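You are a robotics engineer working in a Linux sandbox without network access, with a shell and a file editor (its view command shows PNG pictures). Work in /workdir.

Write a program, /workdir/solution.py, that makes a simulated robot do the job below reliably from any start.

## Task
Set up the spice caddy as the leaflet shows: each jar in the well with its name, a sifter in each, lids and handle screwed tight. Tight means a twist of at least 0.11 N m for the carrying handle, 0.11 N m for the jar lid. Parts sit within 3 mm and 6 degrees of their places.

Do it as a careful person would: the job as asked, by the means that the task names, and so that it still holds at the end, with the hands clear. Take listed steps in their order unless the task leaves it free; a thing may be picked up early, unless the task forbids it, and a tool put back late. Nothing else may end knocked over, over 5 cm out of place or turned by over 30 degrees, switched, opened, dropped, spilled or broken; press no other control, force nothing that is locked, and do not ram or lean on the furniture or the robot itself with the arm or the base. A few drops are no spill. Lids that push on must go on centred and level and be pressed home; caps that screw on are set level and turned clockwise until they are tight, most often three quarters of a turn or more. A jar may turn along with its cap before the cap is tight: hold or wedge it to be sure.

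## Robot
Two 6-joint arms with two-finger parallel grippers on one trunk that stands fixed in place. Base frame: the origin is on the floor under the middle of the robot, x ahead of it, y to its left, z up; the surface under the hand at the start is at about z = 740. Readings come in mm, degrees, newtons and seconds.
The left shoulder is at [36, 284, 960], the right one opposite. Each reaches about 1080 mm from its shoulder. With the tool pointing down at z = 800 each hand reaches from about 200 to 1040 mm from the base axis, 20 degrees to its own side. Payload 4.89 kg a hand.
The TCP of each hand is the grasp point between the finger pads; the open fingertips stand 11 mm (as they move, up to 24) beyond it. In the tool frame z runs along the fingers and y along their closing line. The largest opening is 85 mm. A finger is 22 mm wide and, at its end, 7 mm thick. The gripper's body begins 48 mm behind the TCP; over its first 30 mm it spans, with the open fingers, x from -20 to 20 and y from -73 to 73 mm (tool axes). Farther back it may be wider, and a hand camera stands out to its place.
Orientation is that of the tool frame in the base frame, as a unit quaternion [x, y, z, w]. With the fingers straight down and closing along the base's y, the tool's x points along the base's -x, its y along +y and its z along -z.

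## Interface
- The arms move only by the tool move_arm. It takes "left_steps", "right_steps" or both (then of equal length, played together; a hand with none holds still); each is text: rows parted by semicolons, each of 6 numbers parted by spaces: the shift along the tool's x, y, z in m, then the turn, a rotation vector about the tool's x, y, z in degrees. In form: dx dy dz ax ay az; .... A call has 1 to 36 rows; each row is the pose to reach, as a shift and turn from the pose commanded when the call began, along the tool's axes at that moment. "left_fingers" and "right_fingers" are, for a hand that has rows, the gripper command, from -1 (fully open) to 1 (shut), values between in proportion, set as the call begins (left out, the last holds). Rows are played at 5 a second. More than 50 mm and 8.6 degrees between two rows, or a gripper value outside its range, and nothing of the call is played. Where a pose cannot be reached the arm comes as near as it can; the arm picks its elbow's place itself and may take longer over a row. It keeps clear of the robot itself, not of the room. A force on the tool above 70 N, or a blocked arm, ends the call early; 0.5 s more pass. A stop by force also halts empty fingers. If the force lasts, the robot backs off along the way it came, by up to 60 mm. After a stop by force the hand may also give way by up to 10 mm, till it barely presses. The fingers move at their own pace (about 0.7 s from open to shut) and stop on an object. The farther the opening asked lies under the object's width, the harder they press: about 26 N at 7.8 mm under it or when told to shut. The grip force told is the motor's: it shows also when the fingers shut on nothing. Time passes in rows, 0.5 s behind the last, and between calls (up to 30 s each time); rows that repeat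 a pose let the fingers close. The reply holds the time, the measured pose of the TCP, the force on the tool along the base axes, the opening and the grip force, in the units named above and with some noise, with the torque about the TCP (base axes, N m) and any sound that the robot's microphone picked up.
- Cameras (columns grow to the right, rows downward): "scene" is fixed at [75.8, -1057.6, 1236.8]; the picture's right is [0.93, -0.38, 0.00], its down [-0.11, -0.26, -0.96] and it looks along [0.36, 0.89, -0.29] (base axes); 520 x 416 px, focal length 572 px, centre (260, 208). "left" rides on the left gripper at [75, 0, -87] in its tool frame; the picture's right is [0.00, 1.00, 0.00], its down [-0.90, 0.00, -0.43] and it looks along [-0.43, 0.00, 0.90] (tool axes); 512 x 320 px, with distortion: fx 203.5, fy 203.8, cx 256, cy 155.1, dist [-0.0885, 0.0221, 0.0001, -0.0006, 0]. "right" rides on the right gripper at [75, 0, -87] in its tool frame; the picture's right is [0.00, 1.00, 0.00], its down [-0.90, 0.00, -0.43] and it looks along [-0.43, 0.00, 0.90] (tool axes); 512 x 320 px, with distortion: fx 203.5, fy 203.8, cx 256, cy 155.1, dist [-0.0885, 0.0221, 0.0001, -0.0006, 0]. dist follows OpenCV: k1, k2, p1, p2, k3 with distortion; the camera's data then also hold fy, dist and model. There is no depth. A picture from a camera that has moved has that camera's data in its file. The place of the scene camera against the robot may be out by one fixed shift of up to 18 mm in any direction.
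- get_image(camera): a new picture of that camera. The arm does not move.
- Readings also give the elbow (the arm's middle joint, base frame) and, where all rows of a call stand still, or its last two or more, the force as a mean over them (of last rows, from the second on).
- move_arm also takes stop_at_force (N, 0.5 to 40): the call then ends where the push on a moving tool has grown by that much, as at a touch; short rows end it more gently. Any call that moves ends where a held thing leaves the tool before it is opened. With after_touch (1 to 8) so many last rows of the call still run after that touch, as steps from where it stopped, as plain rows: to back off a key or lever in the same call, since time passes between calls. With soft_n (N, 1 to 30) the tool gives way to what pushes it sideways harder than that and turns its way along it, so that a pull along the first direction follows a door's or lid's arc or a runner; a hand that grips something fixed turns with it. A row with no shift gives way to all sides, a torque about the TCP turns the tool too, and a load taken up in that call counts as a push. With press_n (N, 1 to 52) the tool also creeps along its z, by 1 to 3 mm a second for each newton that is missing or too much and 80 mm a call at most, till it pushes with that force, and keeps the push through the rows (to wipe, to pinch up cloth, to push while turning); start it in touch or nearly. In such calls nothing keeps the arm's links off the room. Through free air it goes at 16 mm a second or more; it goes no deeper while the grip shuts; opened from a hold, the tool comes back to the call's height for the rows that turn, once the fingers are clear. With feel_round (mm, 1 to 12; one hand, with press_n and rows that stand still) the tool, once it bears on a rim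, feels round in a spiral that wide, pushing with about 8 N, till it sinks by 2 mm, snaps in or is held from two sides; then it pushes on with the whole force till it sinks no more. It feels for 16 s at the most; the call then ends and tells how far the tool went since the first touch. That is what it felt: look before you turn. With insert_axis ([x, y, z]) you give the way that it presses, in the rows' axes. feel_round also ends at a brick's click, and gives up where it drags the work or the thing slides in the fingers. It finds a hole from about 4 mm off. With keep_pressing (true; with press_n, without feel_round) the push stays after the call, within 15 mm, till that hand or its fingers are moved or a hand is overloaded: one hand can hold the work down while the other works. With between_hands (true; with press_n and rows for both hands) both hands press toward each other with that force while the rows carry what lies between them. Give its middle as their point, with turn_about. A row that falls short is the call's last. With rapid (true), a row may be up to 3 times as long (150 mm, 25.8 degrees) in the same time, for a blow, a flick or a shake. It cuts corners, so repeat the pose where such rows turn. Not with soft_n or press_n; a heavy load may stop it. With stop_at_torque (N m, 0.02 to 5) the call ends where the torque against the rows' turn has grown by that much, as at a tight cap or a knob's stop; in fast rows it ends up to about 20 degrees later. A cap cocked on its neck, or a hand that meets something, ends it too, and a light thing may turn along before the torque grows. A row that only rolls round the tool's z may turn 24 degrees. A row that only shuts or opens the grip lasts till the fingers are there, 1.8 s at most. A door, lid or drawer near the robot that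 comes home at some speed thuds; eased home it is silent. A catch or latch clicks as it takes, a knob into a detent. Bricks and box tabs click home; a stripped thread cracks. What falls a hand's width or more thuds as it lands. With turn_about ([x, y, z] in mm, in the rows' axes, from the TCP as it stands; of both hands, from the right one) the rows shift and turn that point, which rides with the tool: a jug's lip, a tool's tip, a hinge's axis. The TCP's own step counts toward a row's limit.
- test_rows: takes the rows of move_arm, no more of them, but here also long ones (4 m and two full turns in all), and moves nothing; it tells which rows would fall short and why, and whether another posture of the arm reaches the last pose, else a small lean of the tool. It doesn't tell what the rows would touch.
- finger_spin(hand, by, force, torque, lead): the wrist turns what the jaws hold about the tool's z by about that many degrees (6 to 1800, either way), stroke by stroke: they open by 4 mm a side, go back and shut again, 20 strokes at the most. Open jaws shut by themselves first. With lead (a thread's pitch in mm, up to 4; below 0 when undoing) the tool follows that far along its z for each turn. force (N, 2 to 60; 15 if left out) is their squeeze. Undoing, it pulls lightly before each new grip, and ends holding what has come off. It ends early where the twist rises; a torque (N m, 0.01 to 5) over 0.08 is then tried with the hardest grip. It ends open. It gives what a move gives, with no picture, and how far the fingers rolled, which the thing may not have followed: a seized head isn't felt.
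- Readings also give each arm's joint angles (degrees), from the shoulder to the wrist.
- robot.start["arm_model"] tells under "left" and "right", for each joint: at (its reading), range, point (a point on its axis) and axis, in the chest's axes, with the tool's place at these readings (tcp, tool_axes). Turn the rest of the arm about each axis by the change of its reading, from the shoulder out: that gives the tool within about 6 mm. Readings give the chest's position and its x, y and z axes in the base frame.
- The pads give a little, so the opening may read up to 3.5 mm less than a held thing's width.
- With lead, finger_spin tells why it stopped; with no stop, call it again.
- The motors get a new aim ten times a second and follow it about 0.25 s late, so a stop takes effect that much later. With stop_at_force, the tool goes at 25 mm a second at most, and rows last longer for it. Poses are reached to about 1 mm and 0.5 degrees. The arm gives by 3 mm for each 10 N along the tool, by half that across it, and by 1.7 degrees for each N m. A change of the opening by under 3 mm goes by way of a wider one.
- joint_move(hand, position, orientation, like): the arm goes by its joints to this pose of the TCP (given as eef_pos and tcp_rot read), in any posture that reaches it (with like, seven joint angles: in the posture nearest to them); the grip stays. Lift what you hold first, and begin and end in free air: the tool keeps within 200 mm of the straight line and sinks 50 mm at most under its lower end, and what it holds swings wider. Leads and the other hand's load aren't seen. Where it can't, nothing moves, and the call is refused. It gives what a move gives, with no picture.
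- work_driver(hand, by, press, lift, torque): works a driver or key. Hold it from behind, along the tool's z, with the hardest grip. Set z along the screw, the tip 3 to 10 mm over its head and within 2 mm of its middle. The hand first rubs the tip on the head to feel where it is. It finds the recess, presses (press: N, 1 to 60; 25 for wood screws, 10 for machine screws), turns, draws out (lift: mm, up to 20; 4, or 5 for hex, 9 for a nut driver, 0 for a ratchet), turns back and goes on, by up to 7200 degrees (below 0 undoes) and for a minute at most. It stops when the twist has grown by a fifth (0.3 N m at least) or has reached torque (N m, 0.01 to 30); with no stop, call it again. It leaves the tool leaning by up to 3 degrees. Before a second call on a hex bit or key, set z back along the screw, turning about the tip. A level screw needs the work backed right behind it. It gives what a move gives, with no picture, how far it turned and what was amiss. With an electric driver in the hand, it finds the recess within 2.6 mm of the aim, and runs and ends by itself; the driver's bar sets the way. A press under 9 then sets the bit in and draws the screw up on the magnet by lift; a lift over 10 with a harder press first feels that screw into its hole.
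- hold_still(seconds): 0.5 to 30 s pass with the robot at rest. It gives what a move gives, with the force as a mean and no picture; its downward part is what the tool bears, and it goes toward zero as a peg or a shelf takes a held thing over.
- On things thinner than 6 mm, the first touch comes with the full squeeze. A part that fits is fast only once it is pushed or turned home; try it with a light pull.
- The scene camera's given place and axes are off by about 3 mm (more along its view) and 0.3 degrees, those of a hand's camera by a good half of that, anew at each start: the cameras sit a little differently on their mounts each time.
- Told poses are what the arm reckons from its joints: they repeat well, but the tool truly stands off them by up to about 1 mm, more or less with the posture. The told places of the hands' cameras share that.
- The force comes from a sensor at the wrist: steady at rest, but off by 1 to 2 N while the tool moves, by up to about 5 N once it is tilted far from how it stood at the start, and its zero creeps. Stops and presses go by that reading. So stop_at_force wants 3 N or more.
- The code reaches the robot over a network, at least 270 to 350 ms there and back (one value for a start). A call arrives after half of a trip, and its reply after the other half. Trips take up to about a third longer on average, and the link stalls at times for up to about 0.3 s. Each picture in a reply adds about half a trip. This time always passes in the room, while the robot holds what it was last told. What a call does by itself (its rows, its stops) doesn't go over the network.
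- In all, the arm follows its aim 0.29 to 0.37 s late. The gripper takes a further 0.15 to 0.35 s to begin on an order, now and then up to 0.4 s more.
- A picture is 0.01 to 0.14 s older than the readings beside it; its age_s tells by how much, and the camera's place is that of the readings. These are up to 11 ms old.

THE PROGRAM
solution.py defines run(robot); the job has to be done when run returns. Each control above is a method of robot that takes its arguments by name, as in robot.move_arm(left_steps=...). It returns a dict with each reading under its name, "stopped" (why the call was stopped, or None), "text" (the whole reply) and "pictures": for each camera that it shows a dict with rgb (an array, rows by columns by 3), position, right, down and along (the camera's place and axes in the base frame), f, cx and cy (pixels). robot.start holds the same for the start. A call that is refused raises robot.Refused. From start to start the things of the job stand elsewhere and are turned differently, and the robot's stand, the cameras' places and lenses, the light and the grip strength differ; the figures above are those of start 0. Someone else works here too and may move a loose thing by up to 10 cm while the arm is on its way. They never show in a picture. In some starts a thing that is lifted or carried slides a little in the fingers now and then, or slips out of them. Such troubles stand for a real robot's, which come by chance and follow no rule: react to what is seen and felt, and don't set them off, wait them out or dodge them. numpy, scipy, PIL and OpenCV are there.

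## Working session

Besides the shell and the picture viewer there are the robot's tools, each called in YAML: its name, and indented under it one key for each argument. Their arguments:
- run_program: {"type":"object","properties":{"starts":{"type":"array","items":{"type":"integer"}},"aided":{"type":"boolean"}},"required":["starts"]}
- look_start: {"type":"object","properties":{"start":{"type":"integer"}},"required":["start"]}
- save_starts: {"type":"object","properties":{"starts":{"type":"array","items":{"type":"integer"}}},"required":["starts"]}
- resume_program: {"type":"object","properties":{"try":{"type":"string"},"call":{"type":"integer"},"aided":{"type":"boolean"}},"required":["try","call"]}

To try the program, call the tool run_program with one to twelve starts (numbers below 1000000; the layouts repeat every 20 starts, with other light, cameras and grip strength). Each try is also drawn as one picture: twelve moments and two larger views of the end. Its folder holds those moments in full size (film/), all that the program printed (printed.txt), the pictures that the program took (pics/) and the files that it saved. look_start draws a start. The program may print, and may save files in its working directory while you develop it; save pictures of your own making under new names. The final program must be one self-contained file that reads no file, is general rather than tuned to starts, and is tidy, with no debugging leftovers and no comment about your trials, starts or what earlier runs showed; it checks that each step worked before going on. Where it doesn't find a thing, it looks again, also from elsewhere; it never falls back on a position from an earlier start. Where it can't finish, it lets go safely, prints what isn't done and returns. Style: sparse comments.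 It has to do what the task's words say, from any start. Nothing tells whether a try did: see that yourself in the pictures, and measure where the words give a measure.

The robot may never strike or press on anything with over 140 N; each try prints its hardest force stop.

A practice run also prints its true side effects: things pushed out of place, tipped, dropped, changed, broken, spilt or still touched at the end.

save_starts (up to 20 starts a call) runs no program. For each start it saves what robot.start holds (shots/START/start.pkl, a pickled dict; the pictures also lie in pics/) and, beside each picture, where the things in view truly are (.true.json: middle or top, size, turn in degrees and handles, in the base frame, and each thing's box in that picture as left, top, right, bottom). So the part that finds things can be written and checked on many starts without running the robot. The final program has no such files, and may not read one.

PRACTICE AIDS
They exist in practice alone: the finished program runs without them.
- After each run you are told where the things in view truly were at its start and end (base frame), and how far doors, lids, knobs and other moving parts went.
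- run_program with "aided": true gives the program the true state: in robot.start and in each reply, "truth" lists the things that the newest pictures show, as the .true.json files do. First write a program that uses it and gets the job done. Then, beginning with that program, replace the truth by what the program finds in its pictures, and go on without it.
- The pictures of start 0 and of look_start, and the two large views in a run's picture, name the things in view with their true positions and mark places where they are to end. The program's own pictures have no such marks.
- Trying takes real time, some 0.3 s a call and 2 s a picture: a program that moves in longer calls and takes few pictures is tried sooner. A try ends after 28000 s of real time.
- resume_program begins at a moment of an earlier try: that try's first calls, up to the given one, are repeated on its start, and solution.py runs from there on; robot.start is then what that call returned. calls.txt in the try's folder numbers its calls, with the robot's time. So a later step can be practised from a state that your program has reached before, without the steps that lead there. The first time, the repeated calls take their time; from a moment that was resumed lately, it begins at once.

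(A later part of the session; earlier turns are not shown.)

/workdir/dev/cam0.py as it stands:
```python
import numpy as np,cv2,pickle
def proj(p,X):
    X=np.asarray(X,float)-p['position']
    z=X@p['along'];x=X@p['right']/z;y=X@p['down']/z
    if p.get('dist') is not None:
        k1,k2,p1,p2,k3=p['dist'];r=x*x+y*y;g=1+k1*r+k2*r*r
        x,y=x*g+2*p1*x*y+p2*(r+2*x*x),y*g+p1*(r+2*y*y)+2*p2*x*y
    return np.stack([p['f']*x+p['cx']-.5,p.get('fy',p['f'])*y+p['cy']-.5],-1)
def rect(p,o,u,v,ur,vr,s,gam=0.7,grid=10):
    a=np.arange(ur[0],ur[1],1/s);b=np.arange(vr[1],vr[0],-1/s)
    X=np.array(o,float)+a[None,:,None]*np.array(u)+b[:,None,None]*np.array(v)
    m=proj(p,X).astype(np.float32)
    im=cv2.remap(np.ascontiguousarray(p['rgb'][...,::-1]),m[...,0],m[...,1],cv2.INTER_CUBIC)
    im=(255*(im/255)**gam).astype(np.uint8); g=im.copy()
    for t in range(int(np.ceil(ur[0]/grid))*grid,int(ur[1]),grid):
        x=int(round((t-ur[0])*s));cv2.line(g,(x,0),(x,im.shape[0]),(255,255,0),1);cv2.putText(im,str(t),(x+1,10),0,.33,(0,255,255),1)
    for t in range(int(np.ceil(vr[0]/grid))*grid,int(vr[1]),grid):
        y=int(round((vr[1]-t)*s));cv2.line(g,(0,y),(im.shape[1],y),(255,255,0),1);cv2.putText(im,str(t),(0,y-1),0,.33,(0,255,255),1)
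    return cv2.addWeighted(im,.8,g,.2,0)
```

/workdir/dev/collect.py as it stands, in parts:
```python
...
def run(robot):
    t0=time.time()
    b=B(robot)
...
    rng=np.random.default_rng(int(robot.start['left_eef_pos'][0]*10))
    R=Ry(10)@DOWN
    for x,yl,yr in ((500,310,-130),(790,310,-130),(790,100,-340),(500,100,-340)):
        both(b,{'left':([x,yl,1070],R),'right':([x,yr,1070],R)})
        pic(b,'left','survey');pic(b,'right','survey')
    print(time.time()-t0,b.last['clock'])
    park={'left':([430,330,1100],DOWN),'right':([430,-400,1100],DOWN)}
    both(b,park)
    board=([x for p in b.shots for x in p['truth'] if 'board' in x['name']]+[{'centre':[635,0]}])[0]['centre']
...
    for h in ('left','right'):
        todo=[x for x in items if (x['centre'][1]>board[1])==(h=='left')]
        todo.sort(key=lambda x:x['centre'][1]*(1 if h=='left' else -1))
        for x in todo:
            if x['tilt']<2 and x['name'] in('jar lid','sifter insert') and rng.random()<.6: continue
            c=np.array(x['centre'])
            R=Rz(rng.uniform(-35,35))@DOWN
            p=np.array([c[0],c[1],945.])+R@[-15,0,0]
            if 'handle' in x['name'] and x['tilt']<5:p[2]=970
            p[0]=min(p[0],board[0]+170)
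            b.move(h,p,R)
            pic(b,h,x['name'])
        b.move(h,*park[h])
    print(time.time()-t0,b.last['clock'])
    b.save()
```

View /tmp/a.png

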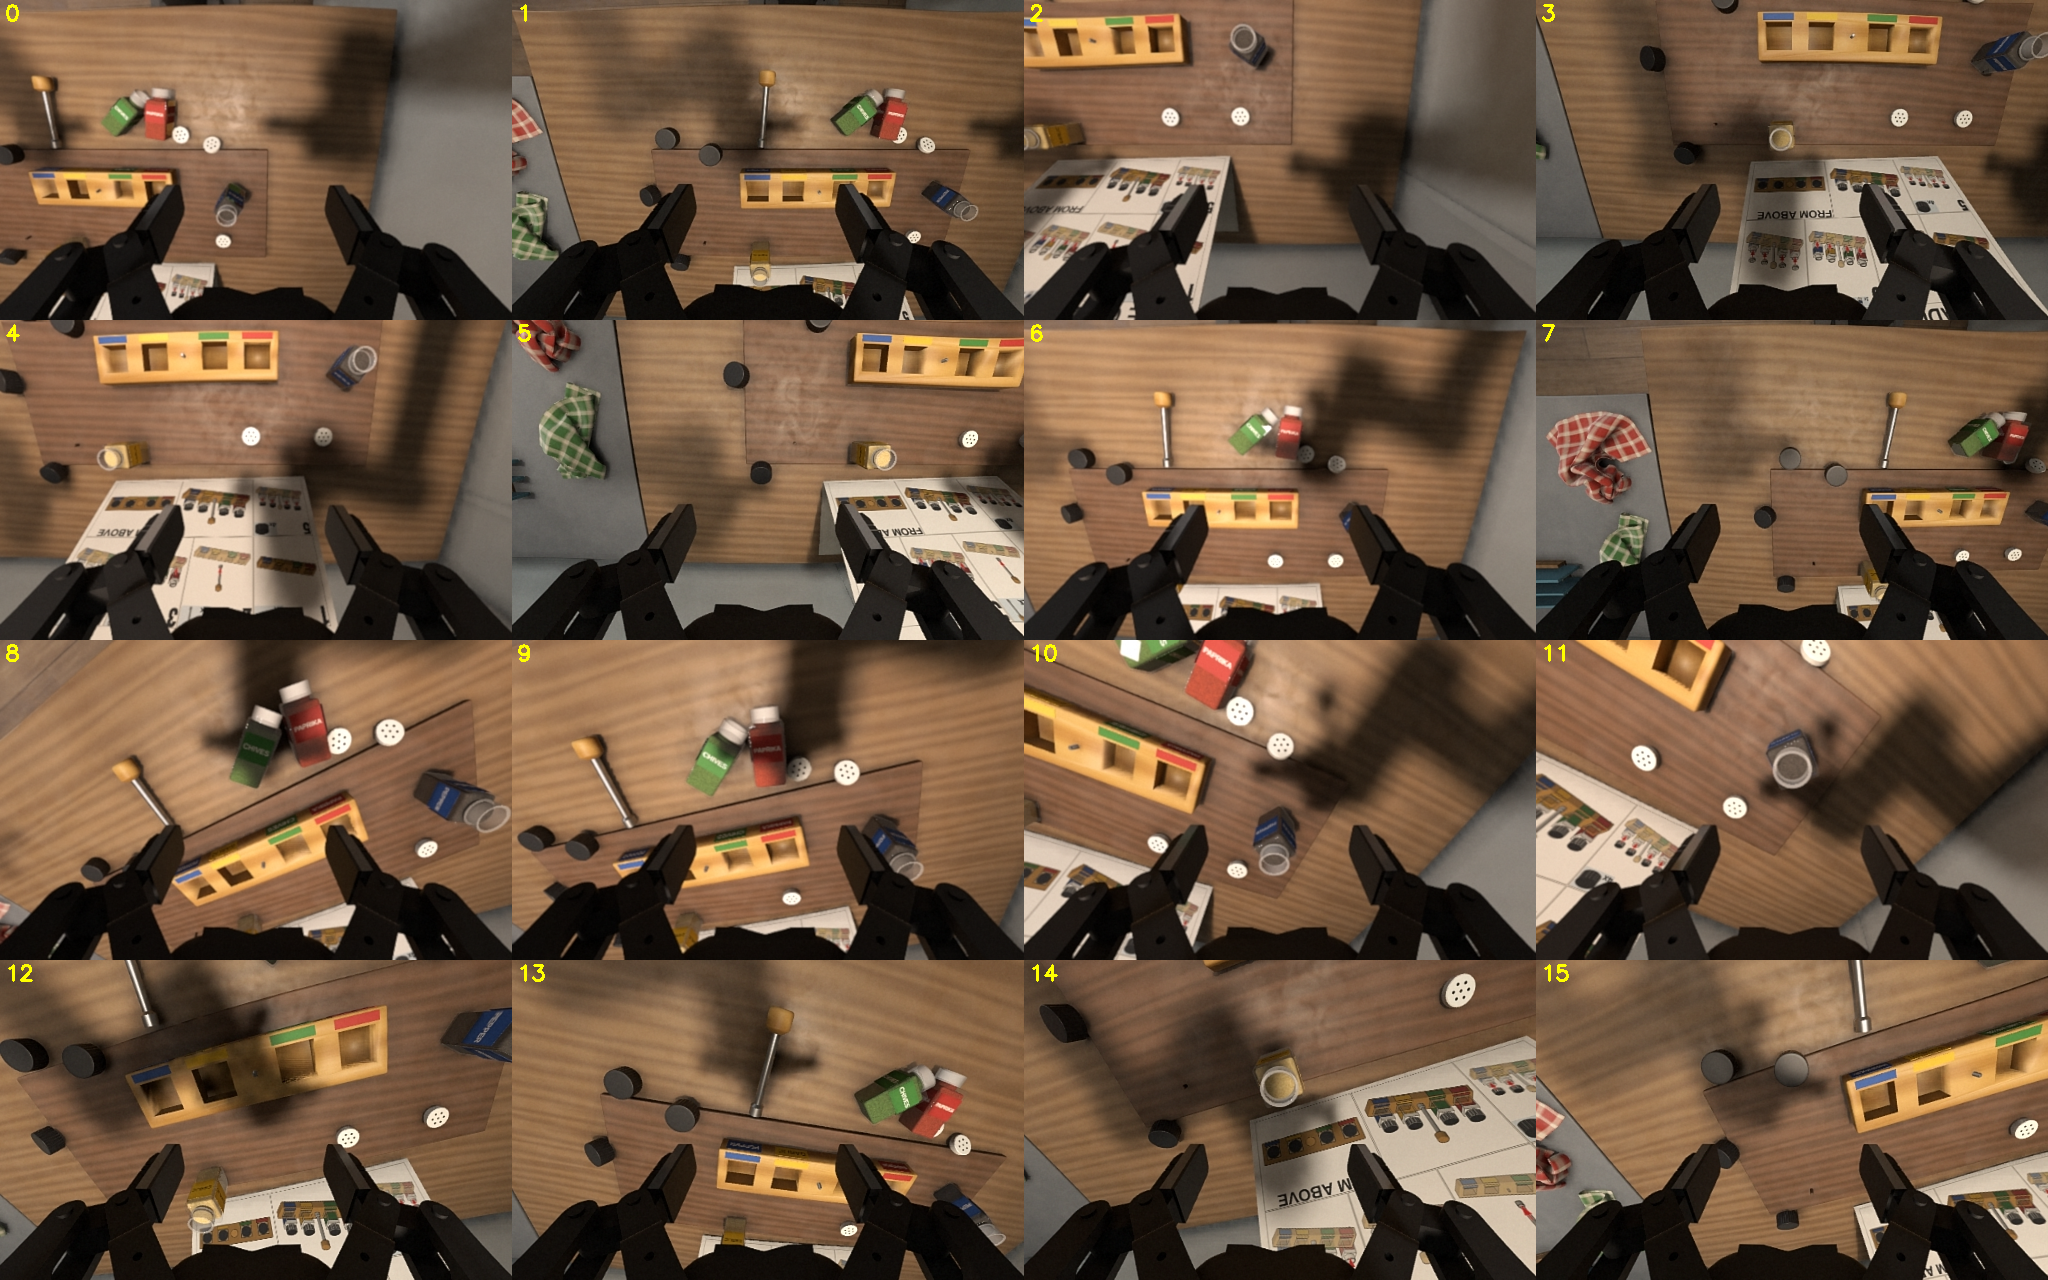

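```bash
cd /workdir; cat > dev/data.py <<'E'
import pickle,glob,numpy as np,json
def runs(): return sorted(glob.glob('/workdir/runs/01[23]_start*/shots.pkl'),key=lambda f:int(f.split('start')[1].split('/')[0]))
def load(f):
    S=pickle.load(open(f,'rb')); n=int(f.split('start')[1].split('/')[0]); T={}
    for p in S:
        for t in p['truth'] or []:
            if 'tilt' in t: T[(t['name'],round(t['centre'][0]/1),round(t['centre'][1]/1))]=t
    for g in glob.glob(f'/workdir/shots/{n%20}/pics/*.true.json'):
        for t in json.load(open(g))['things']:
            if 'board' in t['name'] or 'leaf' in t['name']: T[(t['name'],0,0)]=t
    out=[]
    for t in T.values():
        if not any(o['name']==t['name'] and np.linalg.norm(np.subtract(o['centre'],t['centre']))<8 for o in out): out.append(t)
    return n,S,out
E
cat > /tmp/a.py <<'E'
import sys;sys.path.insert(0,'/workdir/dev')
from cam0 import *;from data import *
im=np.full((900,1800,3),255,np.uint8)
rng=np.random.default_rng(0)
pts=[]
for f in runs():
    n,S,T=load(f)
    wood={}
    for h in('left','right'):
        a=np.concatenate([np.log(p['rgb'][:180:3,::3].reshape(-1,3)+6.) for p in S[:8] if p['hand']==h])
        c=np.c_[a[:,0]-a[:,1],a[:,1]-a[:,2],a.mean(1)];wood[h]=np.median(c,0)
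    print(n,wood['left'].round(2),wood['right'].round(2))
    for p in S:
        g=cv2.GaussianBlur(p['rgb'].astype(np.float32),(0,0),.7)
        def add(X,col):
            u=proj(p,X)
            if 2<u[0]<510 and 2<u[1]<182 and (X-p['position'])@p['along']>50:
                a=np.log(g[int(u[1]+.5),int(u[0]+.5)]+6);pts.append((np.array([a[0]-a[1],a[1]-a[2],a.mean()])-wood[p['hand']],col))
        for t in T:
            c=np.array(t['centre']);a=np.radians(t['yaw']);ex=np.array([np.cos(a),np.sin(a),0]);ey=np.array([-ex[1],ex[0],0])
            col={'paprika jar':(0,0,255),'chives jar':(0,160,0),'garlic jar':(0,220,220),'pepper jar':(255,0,0),'jar lid':(0,0,0),'sifter insert':(200,100,200)}.get(t['name'])
            for k in range(3):
                if col: add(c+rng.uniform(-1,1,3)*(12 if 'jar' in t['name'] else 6),col)
                if t['name']=='spice caddy': add(c+ex*rng.uniform(-18,18)+ey*rng.choice([-28,28])+[0,0,12],(0,140,255))
                if 'handle' in t['name'] and t['tilt']<5: add(c+[0,0,60]+rng.uniform(-7,7,3),(255,200,0))
                if 'board' in t['name']:
                    add(c+ex*rng.uniform(-350,350)+ey*rng.uniform(-130,130),(80,80,140))
                    add(c+ex*rng.choice([-1,1])*rng.uniform(400,500)+ey*rng.uniform(-300,300),(150,150,150))
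rng.shuffle(idx:=np.arange(len(pts)))
for v in np.arange(-1.2,1.5,.2):
    cv2.line(im,(int(400+v*330),0),(int(400+v*330),900),(230,230,230));cv2.putText(im,'%.1f'%v,(int(400+v*330),12),0,.4,(0,0,0))
    cv2.line(im,(0,int(480-v*330)),(1800,int(480-v*330)),(230,230,230));cv2.putText(im,'%.1f'%v,(0,int(480-v*330)),0,.4,(0,0,0))
for v in np.arange(-2,1.5,.5): cv2.line(im,(int(1450+v*250),0),(int(1450+v*250),900),(230,230,230));cv2.putText(im,'%.1f'%v,(int(1450+v*250),12),0,.4,(0,0,0))
for i in idx:
    c,col=pts[i]
    cv2.circle(im,(int(400+c[0]*330),int(480-c[1]*330)),1,col,-1)
    cv2.circle(im,(int(1450+c[2]*250),int(480-c[1]*330)),1,col,-1)
cv2.imwrite('/tmp/a.png',im)
E
python3 /tmp/a.py
```

```text
21 [0.24 0.27 4.7 ] [0.17 0.21 4.55]
22 [0.21 0.25 4.86] [0.23 0.25 4.74]
23 [0.21 0.26 4.69] [0.22 0.26 4.67]
24 [0.25 0.24 4.45] [0.28 0.27 4.48]
25 [0.25 0.28 4.53] [0.21 0.27 4.46]
26 [0.22 0.26 4.55] [0.25 0.24 4.54]
27 [0.27 0.26 4.68] [0.24 0.29 4.63]
28 [0.13 0.2  4.5 ] [0.24 0.26 4.68]
29 [0.25 0.3  4.59] [0.23 0.28 4.61]
30 [0.27 0.29 4.68] [0.26 0.29 4.58]
31 [0.21 0.2  4.71] [0.19 0.15 4.76]
32 [0.18 0.2  4.64] [0.2 0.2 4.8]
33 [0.2  0.27 4.59] [0.22 0.22 4.46]
36 [0.18 0.2  4.63] [0.23 0.23 4.65]
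39 [0.25 0.29 4.59] [0.26 0.32 4.6 ]
```

View /tmp/a.png

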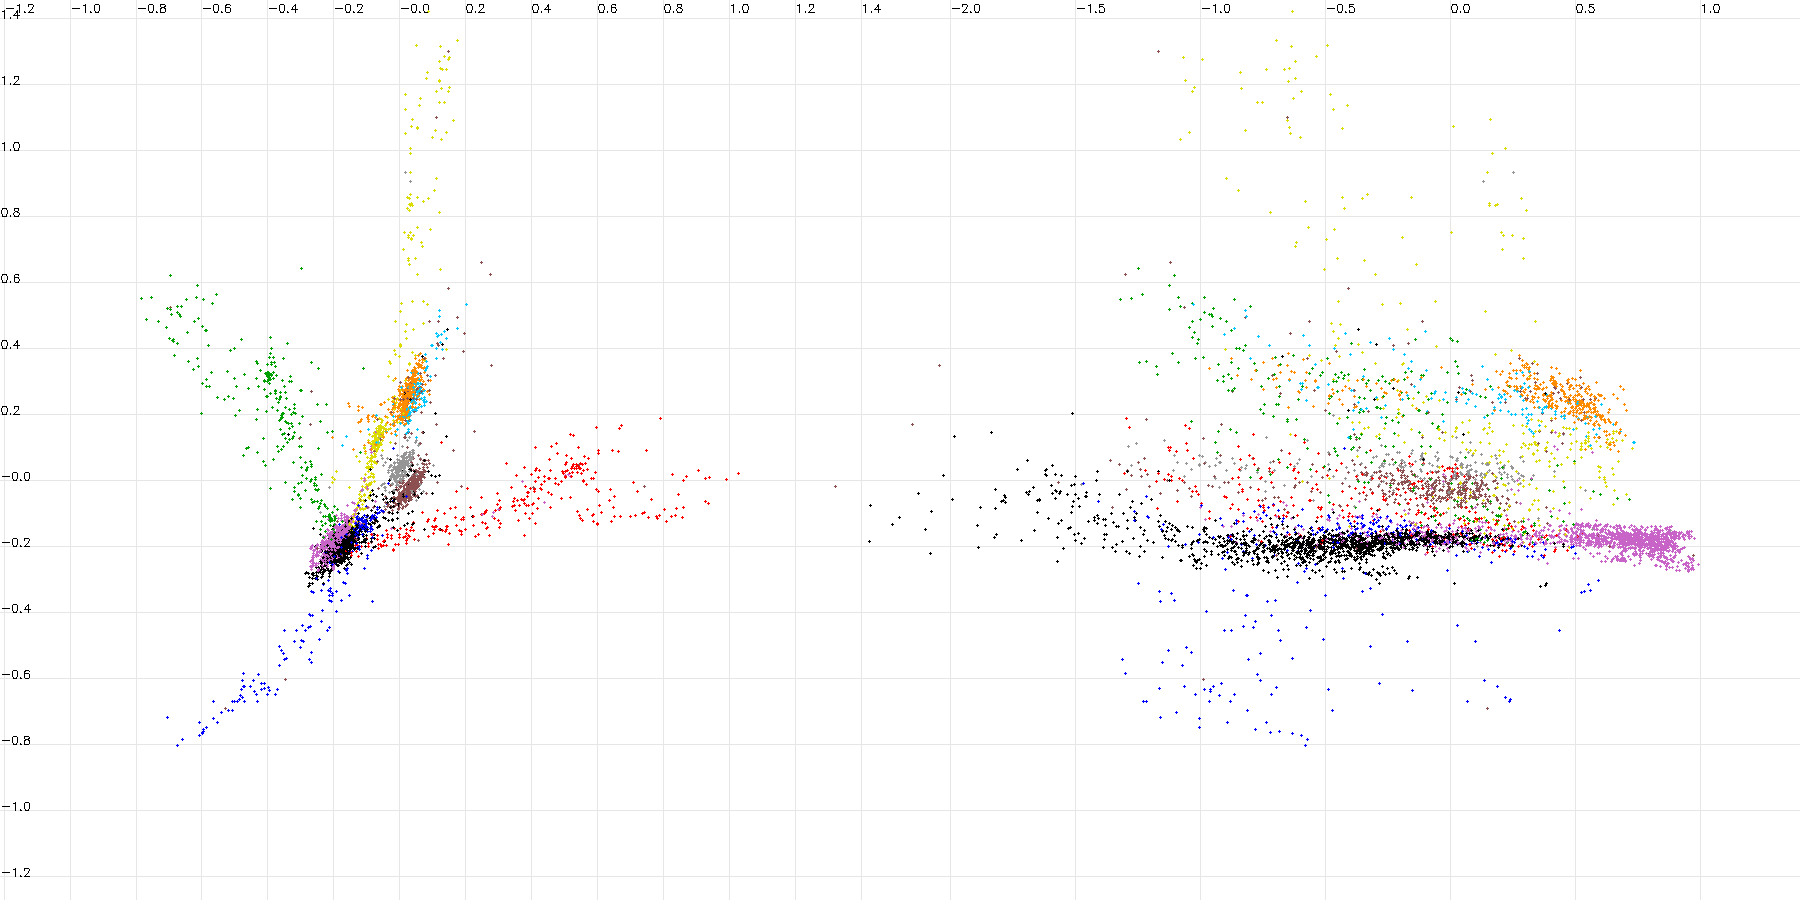

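```bash
cd /workdir; ls; ls dev runs; cat dev/base0.py dev/cam0.py dev/data.py dev/sheet.py dev/collect.py
```

```text
dev
pics
runs
shots
solution.py
start0
dev:
base0.py
cam0.py
collect.py
data.py
sheet.py

runs:
003_start3
004_start0
005_start0
006_start0
007_start0
008_start0
009_start0
010_start0
011_start0
012_start25
012_start27
012_start29
012_start30
013_start21
013_start22
013_start23
013_start24
013_start26
013_start28
013_start30
013_start31
013_start32
013_start33
013_start36
013_start39
import numpy; numpy.set_printoptions(suppress=True,linewidth=200)
import numpy as np, cv2, pickle, os, time
from scipy.spatial.transform import Rotation as Rot
DOWN=np.diag([-1.,1,-1])
def Rz(a): return Rot.from_euler('z',a,degrees=True).as_matrix()
def Ry(a): return Rot.from_euler('y',a,degrees=True).as_matrix()
def Rx(a): return Rot.from_euler('x',a,degrees=True).as_matrix()
class B:
    def __init__(s,robot):
        s.r=robot; s.last=robot.start; s.shots=[]; s.cmd={h:s.pose(h) for h in('left','right')}
    def pose(s,h):
        return np.array(s.last[h+'_eef_pos'],float),Rot.from_quat(s.last[h+'_tcp_rot']).as_matrix()
    def move(s,h,p,R=None,fingers=None,step=45,hold=0,astep=8,**kw):
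        p0,R0=s.cmd[h]
        if R is None:R=R0
        d=R0.T@(np.array(p,float)-p0); w=Rot.from_matrix(R0.T@R).as_rotvec(degrees=True)
        n=int(max(1,np.ceil(np.linalg.norm(d)/step),np.ceil(np.linalg.norm(w)/astep)))
        rows=[np.r_[d*i/n/1000,w*i/n] for i in range(1,n+1)]
        rows+=[rows[-1]]*hold
        kw[h+'_steps']=';'.join(' '.join('%.5f'%v for v in r) for r in rows)
        if fingers is not None: kw[h+'_fingers']=fingers
        s.last=s.r.move_arm(**kw)
        s.cmd[h]=(np.array(p,float),R)
        if s.last['stopped'] or 'press_n' in kw or 'soft_n' in kw: s.cmd[h]=s.pose(h)
        return s.last
    def pic(s,c):
        r=s.r.get_image(camera=c)
        s.shots.append((r['pictures'][c],r.get('truth')))
        return r
    def save(s):
        pickle.dump(s.shots,open('shots.pkl','wb'))
CAM=np.array([75,0,-87.]); AL=np.array([-0.4287,0,0.9035])
def view(b,h,t,dist,R):
    b.move(h,np.array(t)-R@(CAM+AL*dist),R,hold=1)
    b.pic(h)
KN=('clock','chest','left_','right_')
def P(r,h,tag=''):
    R=Rot.from_quat(r[h+'_tcp_rot']).as_matrix()@DOWN
    print(tag,r['clock'],r['stopped'],r[h+'_eef_pos'],np.round(Rot.from_matrix(R).as_euler('xyz',degrees=True),1),r[h+'_wrist_force'],r[h+'_wrist_torque'],r[h+'_grip_width'],r[h+'_grasp_force'],[l for l in r['text'].split('\n') if not l.startswith(KN) and 'joints allow' not in l and not l.startswith('stopped')])
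    return r
def T(r,n): print('   ',[(x['name'],x['centre'],x['yaw'],x['tilt']) for x in r['truth'] if any(k in x['name'] for k in n.split('|')) and 'leaf' not in x['name'] and (x['centre'][2]>770)])
def W(w): return 1-2*w/85
def roll(b,h,a,step,dz=0,**kw):
    n=int(np.ceil(abs(a)/step))
    kw[h+'_steps']=';'.join('0 0 %.5f 0 0 %.3f'%(dz*i/n/1000,a*i/n) for i in range(1,n+1))
    b.last=b.r.move_arm(**kw)
    return b.last
def grip(b,h,w):
    b.last=b.r.move_arm(**{h+'_steps':'0 0 0 0 0 0',h+'_fingers':W(w)})
    return b.last
import numpy as np,cv2,pickle
def proj(p,X):
    X=np.asarray(X,float)-p['position']
    z=X@p['along'];x=X@p['right']/z;y=X@p['down']/z
    if p.get('dist') is not None:
        k1,k2,p1,p2,k3=p['dist'];r=x*x+y*y;g=1+k1*r+k2*r*r
        x,y=x*g+2*p1*x*y+p2*(r+2*x*x),y*g+p1*(r+2*y*y)+2*p2*x*y
    return np.stack([p['f']*x+p['cx']-.5,p.get('fy',p['f'])*y+p['cy']-.5],-1)
def rect(p,o,u,v,ur,vr,s,gam=0.7,grid=10):
    a=np.arange(ur[0],ur[1],1/s);b=np.arange(vr[1],vr[0],-1/s)
    X=np.array(o,float)+a[None,:,None]*np.array(u)+b[:,None,None]*np.array(v)
    m=proj(p,X).astype(np.float32)
    im=cv2.remap(np.ascontiguousarray(p['rgb'][...,::-1]),m[...,0],m[...,1],cv2.INTER_CUBIC)
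    im=(255*(im/255)**gam).astype(np.uint8); g=im.copy()
    for t in range(int(np.ceil(ur[0]/grid))*grid,int(ur[1]),grid):
        x=int(round((t-ur[0])*s));cv2.line(g,(x,0),(x,im.shape[0]),(255,255,0),1);cv2.putText(im,str(t),(x+1,10),0,.33,(0,255,255),1)
    for t in range(int(np.ceil(vr[0]/grid))*grid,int(vr[1]),grid):
        y=int(round((vr[1]-t)*s));cv2.line(g,(0,y),(im.shape[1],y),(255,255,0),1);cv2.putText(im,str(t),(0,y-1),0,.33,(0,255,255),1)
    return cv2.addWeighted(im,.8,g,.2,0)
import pickle,glob,numpy as np,json
def runs(): return sorted(glob.glob('/workdir/runs/01[23]_start*/shots.pkl'),key=lambda f:int(f.split('start')[1].split('/')[0]))
def load(f):
    S=pickle.load(open(f,'rb')); n=int(f.split('start')[1].split('/')[0]); T={}
    for p in S:
        for t in p['truth'] or []:
            if 'tilt' in t: T[(t['name'],round(t['centre'][0]/1),round(t['centre'][1]/1))]=t
    for g in glob.glob(f'/workdir/shots/{n%20}/pics/*.true.json'):
        for t in json.load(open(g))['things']:
            if 'board' in t['name'] or 'leaf' in t['name']: T[(t['name'],0,0)]=t
    out=[]
    for t in T.values():
        if not any(o['name']==t['name'] and np.linalg.norm(np.subtract(o['centre'],t['centre']))<8 for o in out): out.append(t)
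    return n,S,out
import pickle,cv2,numpy as np,sys
S=pickle.load(open(sys.argv[1]+'/shots.pkl','rb'))
idx=eval(sys.argv[2]); z=float(sys.argv[3]); n=int(sys.argv[4])
crop=eval(sys.argv[5]) if len(sys.argv)>5 else (0,0,512,320)
ims=[]
for i in idx:
    p=S[i][0] if isinstance(S[i],tuple) else S[i]
    im=p['rgb']
    if im.shape[:2]!=(320,512): im=cv2.resize(im,(512,320))
    im=cv2.resize(np.ascontiguousarray(im[crop[1]:crop[3],crop[0]:crop[2],::-1]),None,fx=z,fy=z,interpolation=cv2.INTER_CUBIC)
    cv2.putText(im,str(i),(5,20),0,.7,(0,255,255),2); ims.append(im)
while len(ims)%n: ims.append(ims[0]*0)
cv2.imwrite('/tmp/a.png',np.vstack([np.hstack(ims[i:i+n]) for i in range(0,len(ims),n)]))
import numpy; numpy.set_printoptions(suppress=True,linewidth=200)
import numpy as np, cv2, pickle, os, time
from scipy.spatial.transform import Rotation as Rot
DOWN=np.diag([-1.,1,-1])
def Rz(a): return Rot.from_euler('z',a,degrees=True).as_matrix()
def Ry(a): return Rot.from_euler('y',a,degrees=True).as_matrix()
def Rx(a): return Rot.from_euler('x',a,degrees=True).as_matrix()
class B:
    def __init__(s,robot):
        s.r=robot; s.last=robot.start; s.shots=[]; s.cmd={h:s.pose(h) for h in('left','right')}
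    def pose(s,h):
        return np.array(s.last[h+'_eef_pos'],float),Rot.from_quat(s.last[h+'_tcp_rot']).as_matrix()
    def move(s,h,p,R=None,fingers=None,step=45,hold=0,astep=8,**kw):
        p0,R0=s.cmd[h]
        if R is None:R=R0
        d=R0.T@(np.array(p,float)-p0); w=Rot.from_matrix(R0.T@R).as_rotvec(degrees=True)
        n=int(max(1,np.ceil(np.linalg.norm(d)/step),np.ceil(np.linalg.norm(w)/astep)))
        rows=[np.r_[d*i/n/1000,w*i/n] for i in range(1,n+1)]
        rows+=[rows[-1]]*hold
        kw[h+'_steps']=';'.join(' '.join('%.5f'%v for v in r) for r in rows)
        if fingers is not None: kw[h+'_fingers']=fingers
        s.last=s.r.move_arm(**kw)
        s.cmd[h]=(np.array(p,float),R)
        if s.last['stopped'] or 'press_n' in kw or 'soft_n' in kw: s.cmd[h]=s.pose(h)
        return s.last
    def pic(s,c):
        r=s.r.get_image(camera=c)
        s.shots.append((r['pictures'][c],r.get('truth')))
        return r
    def save(s):
        pickle.dump(s.shots,open('shots.pkl','wb'))
CAM=np.array([75,0,-87.]); AL=np.array([-0.4287,0,0.9035])
def view(b,h,t,dist,R):
    b.move(h,np.array(t)-R@(CAM+AL*dist),R,hold=1)
    b.pic(h)
KN=('clock','chest','left_','right_')
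def P(r,h,tag=''):
    R=Rot.from_quat(r[h+'_tcp_rot']).as_matrix()@DOWN
    print(tag,r['clock'],r['stopped'],r[h+'_eef_pos'],np.round(Rot.from_matrix(R).as_euler('xyz',degrees=True),1),r[h+'_wrist_force'],r[h+'_wrist_torque'],r[h+'_grip_width'],r[h+'_grasp_force'],[l for l in r['text'].split('\n') if not l.startswith(KN) and 'joints allow' not in l and not l.startswith('stopped')])
    return r
def T(r,n): print('   ',[(x['name'],x['centre'],x['yaw'],x['tilt']) for x in r['truth'] if any(k in x['name'] for k in n.split('|')) and 'leaf' not in x['name'] and (x['centre'][2]>770)])
def W(w): return 1-2*w/85
def roll(b,h,a,step,dz=0,**kw):
    n=int(np.ceil(abs(a)/step))
    kw[h+'_steps']=';'.join('0 0 %.5f 0 0 %.3f'%(dz*i/n/1000,a*i/n) for i in range(1,n+1))
    b.last=b.r.move_arm(**kw)
    return b.last
def grip(b,h,w):
    b.last=b.r.move_arm(**{h+'_steps':'0 0 0 0 0 0',h+'_fingers':W(w)})
    return b.last
def both(b,goals):
    kw={};D={}
    for h,(p,R) in goals.items():
        p0,R0=b.cmd[h]
        D[h]=(R0.T@(np.array(p,float)-p0),Rot.from_matrix(R0.T@R).as_rotvec(degrees=True))
    n=int(max(max(np.ceil(np.linalg.norm(d)/48),np.ceil(np.linalg.norm(w)/8)) for d,w in D.values()))
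    for h,(d,w) in D.items():
        kw[h+'_steps']=';'.join(' '.join('%.5f'%v for v in np.r_[d*i/n/1000,w*i/n]) for i in range(1,n+1))
        b.cmd[h]=(np.array(goals[h][0],float),goals[h][1])
    b.last=b.r.move_arm(**kw)
def pic(b,h,tag):
    r=b.r.get_image(camera=h)
    p=dict(r['pictures'][h]);p.update(hand=h,tag=tag,tcp=b.pose(h),width=b.last[h+'_grip_width'],truth=r.get('truth'))
    b.shots.append(p)
def run(robot):
    t0=time.time()
    b=B(robot)
    things={(x['name'],tuple(x['centre'])):x for x in robot.start['truth'] if 'centre' in x}
    rng=np.random.default_rng(int(robot.start['left_eef_pos'][0]*10))
    R=Ry(10)@DOWN
    for x,yl,yr in ((500,310,-130),(790,310,-130),(790,100,-340),(500,100,-340)):
        both(b,{'left':([x,yl,1070],R),'right':([x,yr,1070],R)})
        pic(b,'left','survey');pic(b,'right','survey')
    print(time.time()-t0,b.last['clock'])
    park={'left':([430,330,1100],DOWN),'right':([430,-400,1100],DOWN)}
    both(b,park)
    board=([x for p in b.shots for x in p['truth'] if 'board' in x['name']]+[{'centre':[635,0]}])[0]['centre']
    items=[x for x in things.values() if 'board' not in x['name'] and x['centre'][1]>-500 and 'tilt' in x and 'leaf' not in x['name']]
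    for h in ('left','right'):
        todo=[x for x in items if (x['centre'][1]>board[1])==(h=='left')]
        todo.sort(key=lambda x:x['centre'][1]*(1 if h=='left' else -1))
        for x in todo:
            if x['tilt']<2 and x['name'] in('jar lid','sifter insert') and rng.random()<.6: continue
            c=np.array(x['centre'])
            R=Rz(rng.uniform(-35,35))@DOWN
            p=np.array([c[0],c[1],945.])+R@[-15,0,0]
            if 'handle' in x['name'] and x['tilt']<5:p[2]=970
            p[0]=min(p[0],board[0]+170)
            b.move(h,p,R)
            pic(b,h,x['name'])
        b.move(h,*park[h])
    print(time.time()-t0,b.last['clock'])
    b.save()
```

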